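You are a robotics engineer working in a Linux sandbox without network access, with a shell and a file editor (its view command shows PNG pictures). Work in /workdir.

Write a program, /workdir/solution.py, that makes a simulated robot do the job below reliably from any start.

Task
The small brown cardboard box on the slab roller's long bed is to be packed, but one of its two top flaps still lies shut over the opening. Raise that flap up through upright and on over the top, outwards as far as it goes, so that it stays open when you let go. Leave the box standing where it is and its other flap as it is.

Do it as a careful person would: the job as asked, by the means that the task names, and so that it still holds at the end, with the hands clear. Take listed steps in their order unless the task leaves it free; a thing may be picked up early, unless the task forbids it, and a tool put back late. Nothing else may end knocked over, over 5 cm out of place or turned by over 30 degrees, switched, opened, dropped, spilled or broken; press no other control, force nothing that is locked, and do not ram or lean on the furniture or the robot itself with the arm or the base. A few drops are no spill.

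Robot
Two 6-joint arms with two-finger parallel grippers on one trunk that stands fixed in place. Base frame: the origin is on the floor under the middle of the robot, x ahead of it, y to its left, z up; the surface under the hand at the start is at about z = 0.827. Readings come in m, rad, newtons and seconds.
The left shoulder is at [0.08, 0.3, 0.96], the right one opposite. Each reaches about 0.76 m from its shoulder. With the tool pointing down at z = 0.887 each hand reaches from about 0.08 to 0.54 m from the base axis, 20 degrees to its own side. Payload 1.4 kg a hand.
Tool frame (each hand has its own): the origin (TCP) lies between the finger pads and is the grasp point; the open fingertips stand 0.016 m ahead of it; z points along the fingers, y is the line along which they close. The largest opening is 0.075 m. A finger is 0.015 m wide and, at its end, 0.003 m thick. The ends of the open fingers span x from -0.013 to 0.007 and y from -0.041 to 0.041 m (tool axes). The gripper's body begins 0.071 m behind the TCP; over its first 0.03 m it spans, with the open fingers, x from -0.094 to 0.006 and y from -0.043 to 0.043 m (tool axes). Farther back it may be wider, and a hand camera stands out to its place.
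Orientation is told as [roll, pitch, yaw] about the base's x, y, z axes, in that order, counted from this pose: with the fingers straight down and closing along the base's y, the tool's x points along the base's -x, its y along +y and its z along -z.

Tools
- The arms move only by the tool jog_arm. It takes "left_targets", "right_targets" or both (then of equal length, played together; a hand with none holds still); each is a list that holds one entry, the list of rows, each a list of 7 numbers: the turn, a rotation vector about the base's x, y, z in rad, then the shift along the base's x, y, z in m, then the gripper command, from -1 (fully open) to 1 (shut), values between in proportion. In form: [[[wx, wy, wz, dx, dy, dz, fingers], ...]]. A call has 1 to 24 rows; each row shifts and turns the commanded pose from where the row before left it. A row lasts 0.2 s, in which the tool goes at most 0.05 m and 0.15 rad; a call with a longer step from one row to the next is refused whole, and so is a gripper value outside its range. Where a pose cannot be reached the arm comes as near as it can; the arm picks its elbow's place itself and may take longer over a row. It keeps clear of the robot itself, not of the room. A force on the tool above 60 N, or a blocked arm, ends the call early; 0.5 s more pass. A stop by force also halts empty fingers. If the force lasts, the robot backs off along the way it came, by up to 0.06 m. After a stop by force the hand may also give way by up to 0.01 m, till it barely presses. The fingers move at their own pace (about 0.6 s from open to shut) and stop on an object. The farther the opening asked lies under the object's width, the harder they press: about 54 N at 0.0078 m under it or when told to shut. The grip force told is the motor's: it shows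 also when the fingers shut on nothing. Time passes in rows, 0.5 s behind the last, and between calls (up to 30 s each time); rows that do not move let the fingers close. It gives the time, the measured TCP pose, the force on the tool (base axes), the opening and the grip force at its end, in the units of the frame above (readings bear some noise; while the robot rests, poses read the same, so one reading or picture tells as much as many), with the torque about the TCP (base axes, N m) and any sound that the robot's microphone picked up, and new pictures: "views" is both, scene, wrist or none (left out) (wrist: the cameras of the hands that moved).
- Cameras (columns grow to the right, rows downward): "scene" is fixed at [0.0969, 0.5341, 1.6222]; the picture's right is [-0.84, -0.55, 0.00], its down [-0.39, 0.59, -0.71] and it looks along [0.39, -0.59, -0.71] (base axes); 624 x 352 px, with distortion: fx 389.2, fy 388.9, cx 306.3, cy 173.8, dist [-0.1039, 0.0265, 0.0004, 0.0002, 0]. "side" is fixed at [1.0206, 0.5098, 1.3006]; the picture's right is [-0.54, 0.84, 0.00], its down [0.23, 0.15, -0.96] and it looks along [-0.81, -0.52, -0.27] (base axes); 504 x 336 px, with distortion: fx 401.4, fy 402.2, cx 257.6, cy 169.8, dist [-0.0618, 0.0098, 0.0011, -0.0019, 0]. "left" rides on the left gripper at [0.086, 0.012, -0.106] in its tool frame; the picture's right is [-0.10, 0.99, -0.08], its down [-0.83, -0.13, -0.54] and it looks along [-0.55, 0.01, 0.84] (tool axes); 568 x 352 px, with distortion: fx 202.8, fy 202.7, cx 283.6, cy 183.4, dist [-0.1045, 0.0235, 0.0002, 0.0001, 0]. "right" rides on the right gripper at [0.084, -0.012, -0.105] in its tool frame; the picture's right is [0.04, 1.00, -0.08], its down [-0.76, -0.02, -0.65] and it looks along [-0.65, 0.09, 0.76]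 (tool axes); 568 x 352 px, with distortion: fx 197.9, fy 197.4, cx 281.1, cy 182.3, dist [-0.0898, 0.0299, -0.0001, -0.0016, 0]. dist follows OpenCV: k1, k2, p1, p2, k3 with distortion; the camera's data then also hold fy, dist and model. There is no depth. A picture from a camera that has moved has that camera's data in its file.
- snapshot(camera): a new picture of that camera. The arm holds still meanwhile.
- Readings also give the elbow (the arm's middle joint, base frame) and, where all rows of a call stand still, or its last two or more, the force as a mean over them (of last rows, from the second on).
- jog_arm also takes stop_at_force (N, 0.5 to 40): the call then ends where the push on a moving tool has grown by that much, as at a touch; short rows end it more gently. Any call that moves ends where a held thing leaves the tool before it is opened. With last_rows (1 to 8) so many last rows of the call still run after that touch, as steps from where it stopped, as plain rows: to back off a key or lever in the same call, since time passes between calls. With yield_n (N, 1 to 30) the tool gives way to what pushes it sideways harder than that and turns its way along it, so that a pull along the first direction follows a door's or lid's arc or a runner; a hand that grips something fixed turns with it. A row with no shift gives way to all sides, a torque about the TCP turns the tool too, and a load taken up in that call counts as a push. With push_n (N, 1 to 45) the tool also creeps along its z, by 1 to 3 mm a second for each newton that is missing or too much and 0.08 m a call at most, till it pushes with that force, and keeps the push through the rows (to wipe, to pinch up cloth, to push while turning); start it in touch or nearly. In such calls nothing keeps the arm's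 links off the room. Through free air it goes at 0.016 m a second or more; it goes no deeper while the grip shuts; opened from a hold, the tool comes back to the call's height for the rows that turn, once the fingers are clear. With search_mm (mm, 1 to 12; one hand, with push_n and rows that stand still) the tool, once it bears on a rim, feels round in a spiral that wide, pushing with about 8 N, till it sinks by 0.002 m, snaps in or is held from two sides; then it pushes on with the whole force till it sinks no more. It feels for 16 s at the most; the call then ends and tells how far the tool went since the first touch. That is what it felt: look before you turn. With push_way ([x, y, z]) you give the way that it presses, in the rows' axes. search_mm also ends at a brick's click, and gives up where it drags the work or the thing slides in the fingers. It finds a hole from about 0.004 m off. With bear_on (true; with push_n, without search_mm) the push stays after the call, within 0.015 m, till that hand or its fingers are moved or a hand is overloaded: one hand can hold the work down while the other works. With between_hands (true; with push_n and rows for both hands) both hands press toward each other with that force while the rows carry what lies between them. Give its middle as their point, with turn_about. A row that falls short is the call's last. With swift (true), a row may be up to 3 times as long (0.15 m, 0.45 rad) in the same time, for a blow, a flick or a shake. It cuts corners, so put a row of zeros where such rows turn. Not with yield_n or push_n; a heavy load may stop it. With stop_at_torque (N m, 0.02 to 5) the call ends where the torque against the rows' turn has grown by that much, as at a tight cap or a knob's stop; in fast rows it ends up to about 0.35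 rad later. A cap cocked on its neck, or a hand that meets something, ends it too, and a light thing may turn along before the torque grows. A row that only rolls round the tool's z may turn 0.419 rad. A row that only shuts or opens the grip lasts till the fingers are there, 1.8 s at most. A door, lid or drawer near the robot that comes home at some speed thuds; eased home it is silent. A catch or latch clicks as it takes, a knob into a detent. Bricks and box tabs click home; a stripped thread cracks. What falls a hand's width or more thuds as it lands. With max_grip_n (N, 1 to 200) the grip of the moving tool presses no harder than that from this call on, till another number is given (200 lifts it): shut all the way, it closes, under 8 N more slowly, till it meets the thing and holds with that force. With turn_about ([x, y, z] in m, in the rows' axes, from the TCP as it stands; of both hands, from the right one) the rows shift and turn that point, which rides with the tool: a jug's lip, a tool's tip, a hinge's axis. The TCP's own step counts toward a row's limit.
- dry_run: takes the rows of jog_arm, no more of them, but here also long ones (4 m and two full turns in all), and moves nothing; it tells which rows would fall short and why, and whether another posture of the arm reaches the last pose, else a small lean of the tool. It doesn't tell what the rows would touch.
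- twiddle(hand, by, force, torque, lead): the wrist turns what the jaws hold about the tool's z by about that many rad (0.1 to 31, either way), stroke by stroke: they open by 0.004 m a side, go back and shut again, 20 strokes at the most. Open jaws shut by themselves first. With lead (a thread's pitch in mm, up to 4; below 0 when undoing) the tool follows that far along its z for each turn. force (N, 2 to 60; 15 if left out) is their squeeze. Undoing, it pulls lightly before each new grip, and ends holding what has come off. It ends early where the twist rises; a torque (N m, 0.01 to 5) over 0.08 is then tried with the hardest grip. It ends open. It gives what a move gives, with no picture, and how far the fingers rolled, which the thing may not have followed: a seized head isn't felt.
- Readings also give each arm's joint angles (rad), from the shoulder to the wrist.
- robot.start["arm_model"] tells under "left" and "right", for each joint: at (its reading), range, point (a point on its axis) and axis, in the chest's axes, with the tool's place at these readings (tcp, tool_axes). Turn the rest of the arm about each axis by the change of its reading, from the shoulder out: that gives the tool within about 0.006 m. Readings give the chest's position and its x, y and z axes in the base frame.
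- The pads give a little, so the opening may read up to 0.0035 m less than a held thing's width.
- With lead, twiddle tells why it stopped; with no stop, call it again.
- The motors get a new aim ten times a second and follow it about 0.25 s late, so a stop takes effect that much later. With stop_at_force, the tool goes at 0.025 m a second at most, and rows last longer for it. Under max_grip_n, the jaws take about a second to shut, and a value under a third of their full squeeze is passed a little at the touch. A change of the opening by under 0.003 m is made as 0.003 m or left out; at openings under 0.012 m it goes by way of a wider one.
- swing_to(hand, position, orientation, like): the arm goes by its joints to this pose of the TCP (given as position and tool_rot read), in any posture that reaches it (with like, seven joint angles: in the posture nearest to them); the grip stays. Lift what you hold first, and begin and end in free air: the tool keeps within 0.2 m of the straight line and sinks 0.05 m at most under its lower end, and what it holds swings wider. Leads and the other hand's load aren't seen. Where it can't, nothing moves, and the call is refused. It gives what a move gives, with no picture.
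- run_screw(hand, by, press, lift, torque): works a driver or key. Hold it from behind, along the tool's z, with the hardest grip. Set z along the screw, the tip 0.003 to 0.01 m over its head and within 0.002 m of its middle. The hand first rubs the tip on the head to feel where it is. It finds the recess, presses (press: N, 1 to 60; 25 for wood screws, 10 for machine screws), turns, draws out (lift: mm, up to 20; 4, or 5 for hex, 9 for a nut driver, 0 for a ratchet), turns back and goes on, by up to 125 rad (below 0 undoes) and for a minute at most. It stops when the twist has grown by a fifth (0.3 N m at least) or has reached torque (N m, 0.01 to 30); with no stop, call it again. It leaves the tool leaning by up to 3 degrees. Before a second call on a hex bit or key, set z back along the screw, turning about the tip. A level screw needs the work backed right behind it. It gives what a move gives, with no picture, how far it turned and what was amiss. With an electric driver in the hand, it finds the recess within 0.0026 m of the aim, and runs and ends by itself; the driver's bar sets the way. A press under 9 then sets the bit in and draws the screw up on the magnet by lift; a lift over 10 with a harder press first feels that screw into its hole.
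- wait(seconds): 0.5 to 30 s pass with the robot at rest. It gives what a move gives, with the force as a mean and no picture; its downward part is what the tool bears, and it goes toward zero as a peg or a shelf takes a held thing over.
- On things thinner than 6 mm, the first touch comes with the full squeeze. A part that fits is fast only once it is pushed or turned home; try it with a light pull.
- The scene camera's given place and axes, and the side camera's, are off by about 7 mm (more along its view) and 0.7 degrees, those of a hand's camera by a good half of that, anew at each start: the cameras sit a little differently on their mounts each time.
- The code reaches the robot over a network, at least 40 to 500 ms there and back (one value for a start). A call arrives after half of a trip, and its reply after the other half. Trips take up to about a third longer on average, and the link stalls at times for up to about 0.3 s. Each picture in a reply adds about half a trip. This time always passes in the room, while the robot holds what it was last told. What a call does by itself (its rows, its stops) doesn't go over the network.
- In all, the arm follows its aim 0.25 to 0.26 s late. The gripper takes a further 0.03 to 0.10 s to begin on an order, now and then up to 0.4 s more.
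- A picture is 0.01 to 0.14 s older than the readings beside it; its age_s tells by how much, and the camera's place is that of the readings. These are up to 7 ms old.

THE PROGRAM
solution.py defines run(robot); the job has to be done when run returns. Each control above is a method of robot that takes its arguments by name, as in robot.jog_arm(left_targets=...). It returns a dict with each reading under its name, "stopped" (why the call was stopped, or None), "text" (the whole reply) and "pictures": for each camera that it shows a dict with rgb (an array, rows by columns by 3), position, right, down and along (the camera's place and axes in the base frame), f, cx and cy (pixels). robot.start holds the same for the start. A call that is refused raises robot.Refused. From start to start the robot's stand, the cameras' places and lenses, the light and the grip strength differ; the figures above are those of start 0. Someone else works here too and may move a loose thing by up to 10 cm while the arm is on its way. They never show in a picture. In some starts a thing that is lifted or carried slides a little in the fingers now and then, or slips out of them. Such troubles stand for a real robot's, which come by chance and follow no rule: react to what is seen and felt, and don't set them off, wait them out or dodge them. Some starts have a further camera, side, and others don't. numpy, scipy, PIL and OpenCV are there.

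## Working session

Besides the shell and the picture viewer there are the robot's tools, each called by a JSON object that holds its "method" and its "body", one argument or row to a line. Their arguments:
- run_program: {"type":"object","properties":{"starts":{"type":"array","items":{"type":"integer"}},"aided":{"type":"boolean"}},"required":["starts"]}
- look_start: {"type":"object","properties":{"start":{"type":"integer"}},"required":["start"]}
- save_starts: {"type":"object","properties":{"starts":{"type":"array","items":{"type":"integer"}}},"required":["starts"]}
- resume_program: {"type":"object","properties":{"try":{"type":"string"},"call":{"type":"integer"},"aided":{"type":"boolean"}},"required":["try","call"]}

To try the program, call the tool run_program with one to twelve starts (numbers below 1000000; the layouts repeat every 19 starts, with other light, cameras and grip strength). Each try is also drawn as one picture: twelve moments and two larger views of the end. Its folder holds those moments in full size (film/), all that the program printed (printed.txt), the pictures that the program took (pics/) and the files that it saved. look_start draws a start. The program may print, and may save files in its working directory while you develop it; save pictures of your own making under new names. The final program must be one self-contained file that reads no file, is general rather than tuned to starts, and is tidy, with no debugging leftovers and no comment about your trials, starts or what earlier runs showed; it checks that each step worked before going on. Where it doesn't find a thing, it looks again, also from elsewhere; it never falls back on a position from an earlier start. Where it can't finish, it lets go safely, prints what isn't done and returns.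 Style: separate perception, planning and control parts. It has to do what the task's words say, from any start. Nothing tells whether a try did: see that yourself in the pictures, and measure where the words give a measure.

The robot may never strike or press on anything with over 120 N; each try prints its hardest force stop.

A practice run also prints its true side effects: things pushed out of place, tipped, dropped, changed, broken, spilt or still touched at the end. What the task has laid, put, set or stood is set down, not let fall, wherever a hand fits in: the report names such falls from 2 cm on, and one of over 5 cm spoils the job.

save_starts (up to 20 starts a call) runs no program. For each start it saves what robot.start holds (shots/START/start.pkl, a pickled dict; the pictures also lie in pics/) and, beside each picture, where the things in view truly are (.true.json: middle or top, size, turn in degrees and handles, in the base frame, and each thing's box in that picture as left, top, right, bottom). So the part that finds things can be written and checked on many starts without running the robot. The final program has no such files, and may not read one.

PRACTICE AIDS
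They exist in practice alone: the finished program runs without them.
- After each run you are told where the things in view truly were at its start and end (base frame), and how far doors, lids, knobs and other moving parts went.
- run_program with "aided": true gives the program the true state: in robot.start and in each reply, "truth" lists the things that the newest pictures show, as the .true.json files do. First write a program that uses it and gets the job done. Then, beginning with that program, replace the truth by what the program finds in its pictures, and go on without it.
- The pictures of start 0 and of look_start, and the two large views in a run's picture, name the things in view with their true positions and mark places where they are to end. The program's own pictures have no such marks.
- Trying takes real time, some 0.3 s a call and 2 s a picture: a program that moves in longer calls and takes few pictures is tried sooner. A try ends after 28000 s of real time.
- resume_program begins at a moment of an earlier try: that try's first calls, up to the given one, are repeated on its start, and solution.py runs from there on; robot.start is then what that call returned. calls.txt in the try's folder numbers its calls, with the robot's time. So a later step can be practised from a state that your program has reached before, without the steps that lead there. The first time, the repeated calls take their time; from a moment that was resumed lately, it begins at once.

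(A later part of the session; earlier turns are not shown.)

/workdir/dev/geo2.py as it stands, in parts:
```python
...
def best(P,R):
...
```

{"method": "run_program", "body": {
  "starts": [57000,76001,95002,133004,209005,285006,361007,437009,513011,665013,741015,855016]
}}

```text
start 57000: the program ran to its end; ended at 368 s after 231 calls; force stops 0; side effects: none; picture: runs/023_start57000/film.png
truly, at the start (base frame, m): cardboard box right flap middle [0.542, 0.029, 1.037], turned to -88.0 degrees (shut -88.0, open 165.0); cardboard box left flap middle [0.532, -0.143, 0.998], turned to 150.6 degrees (shut -88.0, open 165.0); small cardboard box middle [0.534, -0.029, 0.936], turned 87.0 degrees; hardboard shim middle [0.763, -0.372, 0.829], turned 90.0 degrees; slab roller crank middle [0.752, -0.439, 0.889], turned to -0.0 degrees (shut 0.0, open 1260.0); slab roller mat middle [0.762, 0.204, 0.832], its own corners [[1.074, -0.311, 0.833], [1.068, 0.717, 0.837], [0.458, 0.719, 0.833], [0.463, -0.308, 0.834]], 100% lying open; slab roller carriage middle [0.744, -0.459, 0.796], slid to -0.0 (shut 0.0, open 1.1)
truly, at the end (base frame, m): cardboard box right flap middle [0.55, 0.075, 1.002], turned to 165.0 degrees (shut -88.0, open 165.0); cardboard box left flap middle [0.54, -0.141, 0.997], turned to 151.5 degrees (shut -88.0, open 165.0); small cardboard box middle [0.542, -0.027, 0.936], turned 87.0 degrees
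truly, parts that move: cardboard box right flap turns from -88 (shut) to 165 (open) degrees: -88 at the start, -88 to 165 on the way, 165 at the end; cardboard box left flap turns from -88 (shut) to 165 (open) degrees: 150.6 at the start, 150.6 to 151.5 on the way, 151.5 at the end; slab roller crank turns from 0 (shut) to 1260 (open) degrees: -0 at the start, -0 to -0 on the way, -0 at the end; slab roller carriage slides from 0 (shut) to 1100 (open) mm: -0 at the start, -0 to -0 on the way, -0 at the end
The flap is folded out to its stop and stays there.

start 76001: the program ran to its end; ended at 304 s after 231 calls; force stops 0; side effects: none; picture: runs/023_start76001/film.png
truly, at the start (base frame, m): cardboard box right flap middle [0.537, 0.074, 1.046], turned to -88.0 degrees (shut -88.0, open 165.0); cardboard box left flap middle [0.545, -0.111, 1.003], turned to 151.0 degrees (shut -88.0, open 165.0); small cardboard box middle [0.535, 0.012, 0.937], turned 93.0 degrees; slab roller mat middle [0.74, 0.264, 0.826], its own corners [[1.099, -0.218, 0.827], [0.997, 0.804, 0.831], [0.389, 0.749, 0.827], [0.49, -0.273, 0.828]], 100% lying open; slab roller crank middle [0.79, -0.376, 0.883], turned to -0.0 degrees (shut 0.0, open 1260.0); hardboard shim middle [0.795, -0.308, 0.823], turned 96.0 degrees; slab roller carriage middle [0.785, -0.398, 0.79], slid to -0.0 (shut 0.0, open 1.1)
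truly, at the end (base frame, m): cardboard box right flap middle [0.541, 0.121, 1.008], turned to 165.0 degrees (shut -88.0, open 165.0); cardboard box left flap middle [0.549, -0.111, 1.003], turned to 151.9 degrees (shut -88.0, open 165.0); small cardboard box middle [0.542, 0.011, 0.937], turned 92.0 degrees
truly, parts that move: cardboard box right flap turns from -88 (shut) to 165 (open) degrees: -88 at the start, -88 to 165 on the way, 165 at the end; cardboard box left flap turns from -88 (shut) to 165 (open) degrees: 151 at the start, 151 to 151.9 on the way, 151.9 at the end; slab roller crank turns from 0 (shut) to 1260 (open) degrees: -0 at the start, -0 to -0 on the way, -0 at the end; slab roller carriage slides from 0 (shut) to 1100 (open) mm: -0 at the start, -0 to -0 on the way, -0 at the end
The flap is folded out to its stop and stays there.

start 95002: the program ran to its end; ended at 293 s after 221 calls; force stops 0; side effects: none; picture: runs/023_start95002/film.png
truly, at the start (base frame, m): cardboard box right flap middle [0.597, -0.023, 1.025], turned to -88.0 degrees (shut -88.0, open 165.0); cardboard box left flap middle [0.574, -0.187, 0.987], turned to 150.5 degrees (shut -88.0, open 165.0); small cardboard box middle [0.585, -0.078, 0.928], turned 83.0 degrees; hardboard shim middle [0.785, -0.437, 0.825], turned 85.0 degrees; slab roller crank middle [0.767, -0.503, 0.885], turned to -0.0 degrees (shut 0.0, open 1260.0); slab roller carriage middle [0.758, -0.523, 0.791], slid to -0.0 (shut 0.0, open 1.1)
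truly, at the end (base frame, m): cardboard box right flap middle [0.603, 0.017, 0.991], turned to 165.0 degrees (shut -88.0, open 165.0); cardboard box left flap middle [0.582, -0.19, 0.987], turned to 151.1 degrees (shut -88.0, open 165.0); small cardboard box middle [0.59, -0.081, 0.928], turned 84.0 degrees
truly, parts that move: cardboard box right flap turns from -88 (shut) to 165 (open) degrees: -88 at the start, -88 to 165 on the way, 165 at the end; cardboard box left flap turns from -88 (shut) to 165 (open) degrees: 150.5 at the start, 150.5 to 151.1 on the way, 151.1 at the end; slab roller crank turns from 0 (shut) to 1260 (open) degrees: -0 at the start, -0 to -0 on the way, -0 at the end; slab roller carriage slides from 0 (shut) to 1100 (open) mm: -0 at the start, -0 to -0 on the way, -0 at the end
The flap is folded out to its stop and stays there.

start 133004: the program ran to its end; ended at 337 s after 235 calls; force stops 0; side effects: none; picture: runs/023_start133004/film.png
truly, at the start (base frame, m): cardboard box right flap middle [0.513, -0.072, 1.048], turned to -88.0 degrees (shut -88.0, open 165.0); cardboard box left flap middle [0.5, -0.255, 1.005], turned to 150.7 degrees (shut -88.0, open 165.0); small cardboard box middle [0.505, -0.133, 0.94], turned 86.0 degrees; slab roller mat middle [0.738, 0.094, 0.829], its own corners [[1.038, -0.427, 0.831], [1.055, 0.6, 0.834], [0.445, 0.617, 0.831], [0.427, -0.411, 0.832]], 100% lying open
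truly, at the end (base frame, m): cardboard box right flap middle [0.522, -0.026, 1.01], turned to 165.0 degrees (shut -88.0, open 165.0); cardboard box left flap middle [0.507, -0.255, 1.005], turned to 151.8 degrees (shut -88.0, open 165.0); small cardboard box middle [0.512, -0.134, 0.94], turned 86.0 degrees
truly, parts that move: cardboard box right flap turns from -88 (shut) to 165 (open) degrees: -88 at the start, -88 to 165 on the way, 165 at the end; cardboard box left flap turns from -88 (shut) to 165 (open) degrees: 150.7 at the start, 150.7 to 151.8 on the way, 151.8 at the end
The flap is folded out to its stop and stays there.

start 209005: the program ran to its end; ended at 337 s after 237 calls; force stops 0; side effects: none; picture: runs/023_start209005/film.png
truly, at the start (base frame, m): cardboard box right flap middle [0.567, 0.05, 1.026], turned to -88.0 degrees (shut -88.0, open 165.0); cardboard box left flap middle [0.573, -0.115, 0.988], turned to 150.5 degrees (shut -88.0, open 165.0); small cardboard box middle [0.565, -0.006, 0.929], turned 93.0 degrees; slab roller mat middle [0.771, 0.249, 0.829], its own corners [[1.13, -0.233, 0.83], [1.027, 0.789, 0.834], [0.419, 0.733, 0.83], [0.521, -0.289, 0.831]], 100% lying open; slab roller crank middle [0.821, -0.392, 0.886], turned to -0.0 degrees (shut 0.0, open 1260.0); hardboard shim middle [0.826, -0.324, 0.826], turned 96.0 degrees; slab roller carriage middle [0.816, -0.413, 0.792], slid to -0.0 (shut 0.0, open 1.1)
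truly, at the end (base frame, m): cardboard box right flap middle [0.564, 0.09, 0.993], turned to 165.0 degrees (shut -88.0, open 165.0); cardboard box left flap middle [0.577, -0.118, 0.989], turned to 150.7 degrees (shut -88.0, open 165.0); small cardboard box middle [0.569, -0.008, 0.93], turned 94.0 degrees
truly, parts that move: cardboard box right flap turns from -88 (shut) to 165 (open) degrees: -88 at the start, -88 to 165 on the way, 165 at the end; cardboard box left flap turns from -88 (shut) to 165 (open) degrees: 150.5 at the start, 150.5 to 150.7 on the way, 150.7 at the end; slab roller crank turns from 0 (shut) to 1260 (open) degrees: -0 at the start, -0 to -0 on the way, -0 at the end; slab roller carriage slides from 0 (shut) to 1100 (open) mm: -0 at the start, -0 to -0 on the way, -0 at the end
The flap is folded out to its stop and stays there.

start 285006: the program ran to its end; ended at 297 s after 237 calls; force stops 0; side effects: none; picture: runs/023_start285006/film.png
truly, at the start (base frame, m): cardboard box right flap middle [0.525, 0.035, 1.018], turned to -88.0 degrees (shut -88.0, open 165.0); cardboard box left flap middle [0.528, -0.128, 0.981], turned to 150.4 degrees (shut -88.0, open 165.0); small cardboard box middle [0.522, -0.02, 0.923], turned 92.0 degrees; slab roller mat middle [0.734, 0.229, 0.824], its own corners [[1.081, -0.262, 0.826], [1.005, 0.762, 0.829], [0.395, 0.723, 0.826], [0.471, -0.302, 0.826]], 100% lying open; hardboard shim middle [0.775, -0.345, 0.821], turned 94.0 degrees; slab roller crank middle [0.768, -0.412, 0.881], turned to -0.0 degrees (shut 0.0, open 1260.0); slab roller carriage middle [0.762, -0.433, 0.788], slid to -0.0 (shut 0.0, open 1.1)
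truly, at the end (base frame, m): cardboard box right flap middle [0.53, 0.072, 0.985], turned to 165.0 degrees (shut -88.0, open 165.0); cardboard box left flap middle [0.531, -0.132, 0.981], turned to 151.1 degrees (shut -88.0, open 165.0); small cardboard box middle [0.528, -0.024, 0.923], turned 90.0 degrees
truly, parts that move: cardboard box right flap turns from -88 (shut) to 165 (open) degrees: -88 at the start, -88 to 165 on the way, 165 at the end; cardboard box left flap turns from -88 (shut) to 165 (open) degrees: 150.4 at the start, 150.4 to 151.1 on the way, 151.1 at the end; slab roller crank turns from 0 (shut) to 1260 (open) degrees: -0 at the start, -0 to -0 on the way, -0 at the end; slab roller carriage slides from 0 (shut) to 1100 (open) mm: -0 at the start, -0 to -0 on the way, -0 at the end
The flap is folded out to its stop and stays there.

start 361007: the program ran to its end; ended at 287 s after 228 calls; force stops 0; side effects: none; picture: runs/023_start361007/film.png
truly, at the start (base frame, m): cardboard box right flap middle [0.575, 0.026, 1.033], turned to -88.0 degrees (shut -88.0, open 165.0); cardboard box left flap middle [0.57, -0.14, 0.995], turned to 150.5 degrees (shut -88.0, open 165.0); small cardboard box middle [0.569, -0.03, 0.935], turned 89.0 degrees; slab roller mat middle [0.791, 0.212, 0.834], its own corners [[1.119, -0.293, 0.836], [1.082, 0.734, 0.839], [0.472, 0.718, 0.836], [0.508, -0.309, 0.836]], 100% lying open; hardboard shim middle [0.81, -0.363, 0.831], turned 92.0 degrees; slab roller crank middle [0.8, -0.431, 0.891], turned to -0.0 degrees (shut 0.0, open 1260.0); slab roller carriage middle [0.794, -0.452, 0.798], slid to -0.0 (shut 0.0, open 1.1)
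truly, at the end (base frame, m): cardboard box right flap middle [0.58, 0.069, 0.999], turned to 165.0 degrees (shut -88.0, open 165.0); cardboard box left flap middle [0.575, -0.14, 0.995], turned to 151.1 degrees (shut -88.0, open 165.0); small cardboard box middle [0.575, -0.03, 0.935], turned 89.0 degrees
truly, parts that move: cardboard box right flap turns from -88 (shut) to 165 (open) degrees: -88 at the start, -88 to 165 on the way, 165 at the end; cardboard box left flap turns from -88 (shut) to 165 (open) degrees: 150.5 at the start, 150.5 to 151.1 on the way, 151.1 at the end; slab roller crank turns from 0 (shut) to 1260 (open) degrees: -0 at the start, -0 to -0 on the way, -0 at the end; slab roller carriage slides from 0 (shut) to 1100 (open) mm: -0 at the start, -0 to -0 on the way, -0 at the end
The flap is folded out to its stop and stays there.

start 437009: the program ran to its end; ended at 387 s after 231 calls; force stops 0; side effects: none; picture: runs/023_start437009/film.png
truly, at the start (base frame, m): cardboard box right flap middle [0.539, -0.041, 1.038], turned to -88.0 degrees (shut -88.0, open 165.0); cardboard box left flap middle [0.52, -0.207, 1.0], turned to 150.5 degrees (shut -88.0, open 165.0); small cardboard box middle [0.528, -0.096, 0.94], turned 84.0 degrees; hardboard shim middle [0.739, -0.45, 0.835], turned 87.0 degrees; slab roller crank middle [0.724, -0.516, 0.896], turned to -0.0 degrees (shut 0.0, open 1260.0); slab roller carriage middle [0.716, -0.536, 0.802], slid to -0.0 (shut 0.0, open 1.1); slab roller mat middle [0.768, 0.125, 0.839], its own corners [[1.053, -0.405, 0.84], [1.101, 0.621, 0.844], [0.491, 0.656, 0.84], [0.443, -0.37, 0.841]], 100% lying open
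truly, at the end (base frame, m): cardboard box right flap middle [0.55, 0.003, 1.004], turned to 165.0 degrees (shut -88.0, open 165.0); cardboard box left flap middle [0.532, -0.206, 0.999], turned to 151.4 degrees (shut -88.0, open 165.0); small cardboard box middle [0.539, -0.095, 0.94], turned 85.0 degrees
truly, parts that move: cardboard box right flap turns from -88 (shut) to 165 (open) degrees: -88 at the start, -88 to 165 on the way, 165 at the end; cardboard box left flap turns from -88 (shut) to 165 (open) degrees: 150.5 at the start, 150.5 to 151.4 on the way, 151.4 at the end; slab roller crank turns from 0 (shut) to 1260 (open) degrees: -0 at the start, -0 to -0 on the way, -0 at the end; slab roller carriage slides from 0 (shut) to 1100 (open) mm: -0 at the start, -0 to -0 on the way, -0 at the end
The flap is folded out to its stop and stays there.

start 513011: the program ran to its end; ended at 289 s after 226 calls; force stops 0; side effects: none; picture: runs/023_start513011/film.png
truly, at the start (base frame, m): cardboard box right flap middle [0.507, -0.088, 1.046], turned to -88.0 degrees (shut -88.0, open 165.0); cardboard box left flap middle [0.48, -0.271, 1.003], turned to 151.0 degrees (shut -88.0, open 165.0); small cardboard box middle [0.494, -0.149, 0.937], turned 82.0 degrees; hardboard shim middle [0.687, -0.513, 0.823], turned 85.0 degrees; slab roller crank middle [0.669, -0.578, 0.883], turned to -0.0 degrees (shut 0.0, open 1260.0); slab roller carriage middle [0.66, -0.598, 0.79], slid to -0.0 (shut 0.0, open 1.1); slab roller mat middle [0.743, 0.06, 0.826], its own corners [[1.003, -0.483, 0.827], [1.099, 0.54, 0.831], [0.492, 0.603, 0.827], [0.395, -0.42, 0.828]], 100% lying open
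truly, at the end (base frame, m): cardboard box right flap middle [0.522, -0.041, 1.008], turned to 165.0 degrees (shut -88.0, open 165.0); cardboard box left flap middle [0.487, -0.27, 1.003], turned to 151.9 degrees (shut -88.0, open 165.0); small cardboard box middle [0.503, -0.149, 0.937], turned 81.0 degrees
truly, parts that move: cardboard box right flap turns from -88 (shut) to 165 (open) degrees: -88 at the start, -88 to 165 on the way, 165 at the end; cardboard box left flap turns from -88 (shut) to 165 (open) degrees: 151 at the start, 151 to 151.9 on the way, 151.9 at the end; slab roller crank turns from 0 (shut) to 1260 (open) degrees: -0 at the start, -0 to -0 on the way, -0 at the end; slab roller carriage slides from 0 (shut) to 1100 (open) mm: -0 at the start, -0 to -0 on the way, -0 at the end
The flap is folded out to its stop and stays there.

start 665013: the program ran to its end; ended at 332 s after 242 calls; force stops 0; side effects: none; picture: runs/023_start665013/film.png
truly, at the start (base frame, m): cardboard box right flap middle [0.572, -0.021, 1.054], turned to -88.0 degrees (shut -88.0, open 165.0); cardboard box left flap middle [0.552, -0.206, 1.011], turned to 151.4 degrees (shut -88.0, open 165.0); small cardboard box middle [0.561, -0.083, 0.944], turned 84.0 degrees; hardboard shim middle [0.771, -0.439, 0.829], turned 87.0 degrees; slab roller crank middle [0.756, -0.506, 0.889], turned to -0.0 degrees (shut 0.0, open 1260.0); slab roller carriage middle [0.747, -0.526, 0.795], slid to -0.0 (shut 0.0, open 1.1); slab roller mat middle [0.8, 0.135, 0.832], its own corners [[1.084, -0.395, 0.833], [1.132, 0.631, 0.837], [0.523, 0.666, 0.833], [0.474, -0.36, 0.834]], 100% lying open
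truly, at the end (base frame, m): cardboard box right flap middle [0.583, 0.026, 1.016], turned to 165.0 degrees (shut -88.0, open 165.0); cardboard box left flap middle [0.557, -0.206, 1.01], turned to 152.5 degrees (shut -88.0, open 165.0); small cardboard box middle [0.568, -0.083, 0.944], turned 84.0 degrees
truly, parts that move: cardboard box right flap turns from -88 (shut) to 165 (open) degrees: -88 at the start, -88 to 165 on the way, 165 at the end; cardboard box left flap turns from -88 (shut) to 165 (open) degrees: 151.4 at the start, 151.4 to 152.5 on the way, 152.5 at the end; slab roller crank turns from 0 (shut) to 1260 (open) degrees: -0 at the start, -0 to -0 on the way, -0 at the end; slab roller carriage slides from 0 (shut) to 1100 (open) mm: -0 at the start, -0 to -0 on the way, -0 at the end
The flap is folded out to its stop and stays there.

start 741015: the program ran to its end; ended at 337 s after 220 calls; force stops 0; side effects: none; picture: runs/023_start741015/film.png
truly, at the start (base frame, m): cardboard box right flap middle [0.571, 0.076, 1.037], turned to -88.0 degrees (shut -88.0, open 165.0); cardboard box left flap middle [0.577, -0.097, 0.997], turned to 150.6 degrees (shut -88.0, open 165.0); small cardboard box middle [0.569, 0.018, 0.935], turned 93.0 degrees; slab roller mat middle [0.772, 0.272, 0.83], its own corners [[1.133, -0.209, 0.831], [1.026, 0.813, 0.835], [0.418, 0.755, 0.831], [0.525, -0.267, 0.832]], 100% lying open; slab roller crank middle [0.825, -0.368, 0.887], turned to -0.0 degrees (shut 0.0, open 1260.0); hardboard shim middle [0.83, -0.3, 0.826], turned 96.0 degrees; slab roller carriage middle [0.82, -0.389, 0.793], slid to -0.0 (shut 0.0, open 1.1)
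truly, at the end (base frame, m): cardboard box right flap middle [0.573, 0.117, 1.001], turned to 165.0 degrees (shut -88.0, open 165.0); cardboard box left flap middle [0.59, -0.101, 0.996], turned to 151.5 degrees (shut -88.0, open 165.0); small cardboard box middle [0.578, 0.014, 0.934], turned 94.0 degrees
truly, parts that move: cardboard box right flap turns from -88 (shut) to 165 (open) degrees: -88 at the start, -88 to 165 on the way, 165 at the end; cardboard box left flap turns from -88 (shut) to 165 (open) degrees: 150.6 at the start, 150.6 to 151.5 on the way, 151.5 at the end; slab roller crank turns from 0 (shut) to 1260 (open) degrees: -0 at the start, -0 to -0 on the way, -0 at the end; slab roller carriage slides from 0 (shut) to 1100 (open) mm: -0 at the start, -0 to -0 on the way, -0 at the end
The flap is folded out to its stop and stays there.

start 855016: the program ran to its end; ended at 291 s after 228 calls; force stops 0; side effects: none; picture: runs/023_start855016/film.png
truly, at the start (base frame, m): cardboard box right flap middle [0.565, -0.029, 1.043], turned to -88.0 degrees (shut -88.0, open 165.0); cardboard box left flap middle [0.544, -0.212, 1.0], turned to 151.0 degrees (shut -88.0, open 165.0); small cardboard box middle [0.554, -0.09, 0.934], turned 84.0 degrees; hardboard shim middle [0.759, -0.448, 0.819], turned 87.0 degrees; slab roller crank middle [0.743, -0.514, 0.88], turned to -0.0 degrees (shut 0.0, open 1260.0); slab roller carriage middle [0.734, -0.534, 0.786], slid to -0.0 (shut 0.0, open 1.1); slab roller mat middle [0.797, 0.126, 0.823], its own corners [[1.073, -0.408, 0.824], [1.137, 0.617, 0.828], [0.528, 0.661, 0.824], [0.463, -0.364, 0.825]], 100% lying open
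truly, at the end (base frame, m): cardboard box right flap middle [0.575, 0.014, 1.005], turned to 165.0 degrees (shut -88.0, open 165.0); cardboard box left flap middle [0.547, -0.216, 1.0], turned to 151.7 degrees (shut -88.0, open 165.0); small cardboard box middle [0.559, -0.094, 0.934], turned 83.0 degrees
truly, parts that move: cardboard box right flap turns from -88 (shut) to 165 (open) degrees: -88 at the start, -88 to 165 on the way, 165 at the end; cardboard box left flap turns from -88 (shut) to 165 (open) degrees: 151 at the start, 151 to 151.7 on the way, 151.7 at the end; slab roller crank turns from 0 (shut) to 1260 (open) degrees: -0 at the start, -0 to -0 on the way, -0 at the end; slab roller carriage slides from 0 (shut) to 1100 (open) mm: -0 at the start, -0 to -0 on the way, -0 at the end
The flap is folded out to its stop and stays there.
```

```bash
cd /workdir && md5sum solution.py runs/023_start57000/solution.py; ls runs/023_start57000/pics | wc -l; ls runs/023_start57000/pics | tail -8 | tr '\n' ' '; echo; python - <<'E'
import glob,json,cv2,numpy as np,re
ims=[]
key=lambda f:int(re.findall(r'(\d+)_\w+\.\w+$',f)[0])
for d in sorted(glob.glob('runs/023*')):
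    o=[d.split('start')[-1]]
    for h in('left','right'):
        F=[f for f in glob.glob(d+'/pics/*_%s.json'%h)];F.sort(key=key)
        P=np.array([json.load(open(f))['position'] for f in F]);best=[]
        for i in range(len(P)):
            j=i
            while j<len(P) and np.linalg.norm(P[j]-P[i])<0.004:j+=1
            if j-i>len(best):best=list(range(i,j))
        o.append('%s held %d looks, then dz %+.0f mm;'%(h,len(best),1e3*(P[best[-1]+1,2]-P[best[-1],2])) if len(best) and best[-1]+1<len(P) else '%s n=%d'%(h,len(P)))
    print(*o)
    S=sorted(glob.glob(d+'/pics/*_side.png') or glob.glob(d+'/pics/*_scene.png'),key=key)
    im=cv2.resize((255*(cv2.imread(S[-1])/255.)**0.7).astype(np.uint8),(336,224));cv2.putText(im,o[0],(4,14),0,0.45,(0,255,255),1);ims.append(im)
cv2.imwrite('m.png',np.vstack([np.hstack(ims[i:i+4]) for i in(0,4,8)]))
E
```

```text
19a6b475ac75bb89a25e4ad3b7a83dc6  solution.py
19a6b475ac75bb89a25e4ad3b7a83dc6  runs/023_start57000/solution.py
248
246_scene.json 246_scene.png 247_right.json 247_right.png 248_left.json 248_left.png 249_side.json 249_side.png 
133004 left held 9 looks, then dz +1 mm; right held 9 looks, then dz +271 mm;
209005 left held 10 looks, then dz +259 mm; right held 9 looks, then dz +278 mm;
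285006 left held 8 looks, then dz +2 mm; right held 10 looks, then dz +295 mm;
361007 left held 11 looks, then dz +271 mm; right held 9 looks, then dz +257 mm;
437009 left held 8 looks, then dz +1 mm; right held 10 looks, then dz +274 mm;
513011 left held 8 looks, then dz +1 mm; right held 9 looks, then dz +269 mm;
57000 left held 8 looks, then dz +1 mm; right held 9 looks, then dz +261 mm;
665013 left held 7 looks, then dz +1 mm; right held 9 looks, then dz +251 mm;
741015 left held 9 looks, then dz +263 mm; right held 9 looks, then dz +264 mm;
76001 left held 9 looks, then dz +1 mm; right held 9 looks, then dz +253 mm;
855016 left held 8 looks, then dz +2 mm; right held 9 looks, then dz +264 mm;
95002 left held 8 looks, then dz +2 mm; right held 7 looks, then dz +302 mm;
```

View /workdir/m.png

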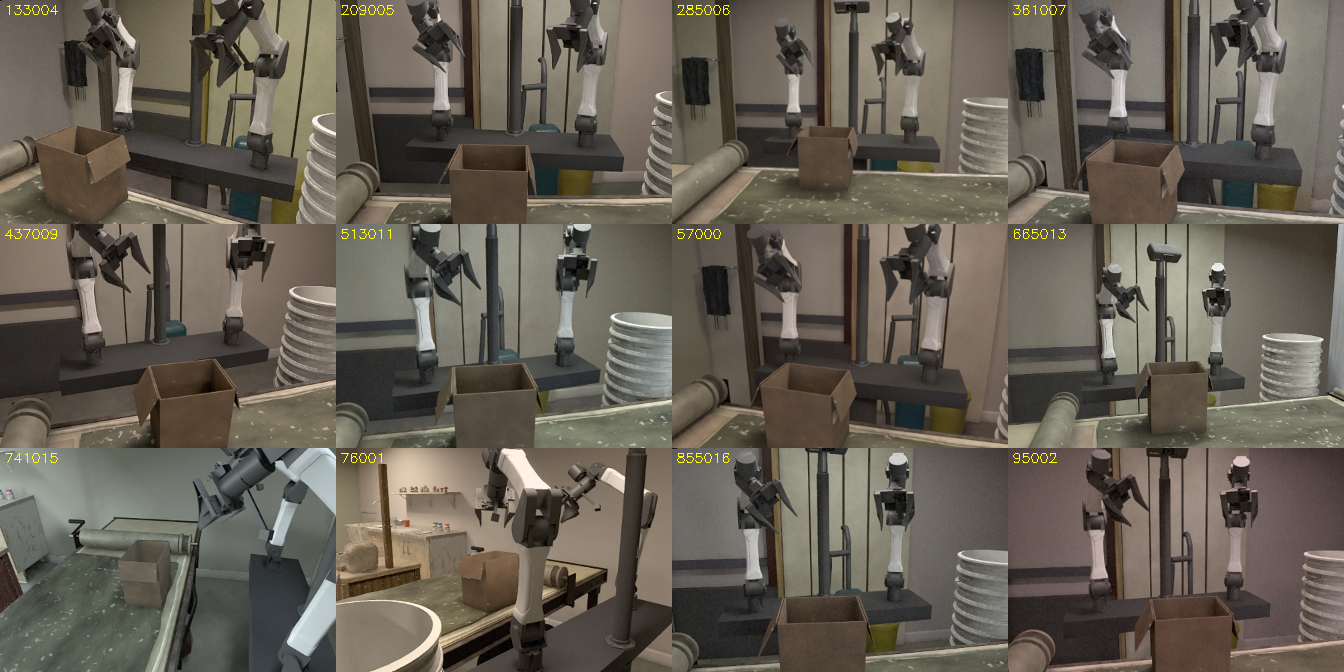

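```bash
cd /workdir && md5sum solution.py && wc -l solution.py && python -c "import ast;ast.parse(open('solution.py').read());print('parses')" && grep -nE "open\(|truth|pickle|np\.load|imread|imwrite" solution.py; echo "grep done"
```

```text
19a6b475ac75bb89a25e4ad3b7a83dc6  solution.py
1181 solution.py
parses
grep done
```

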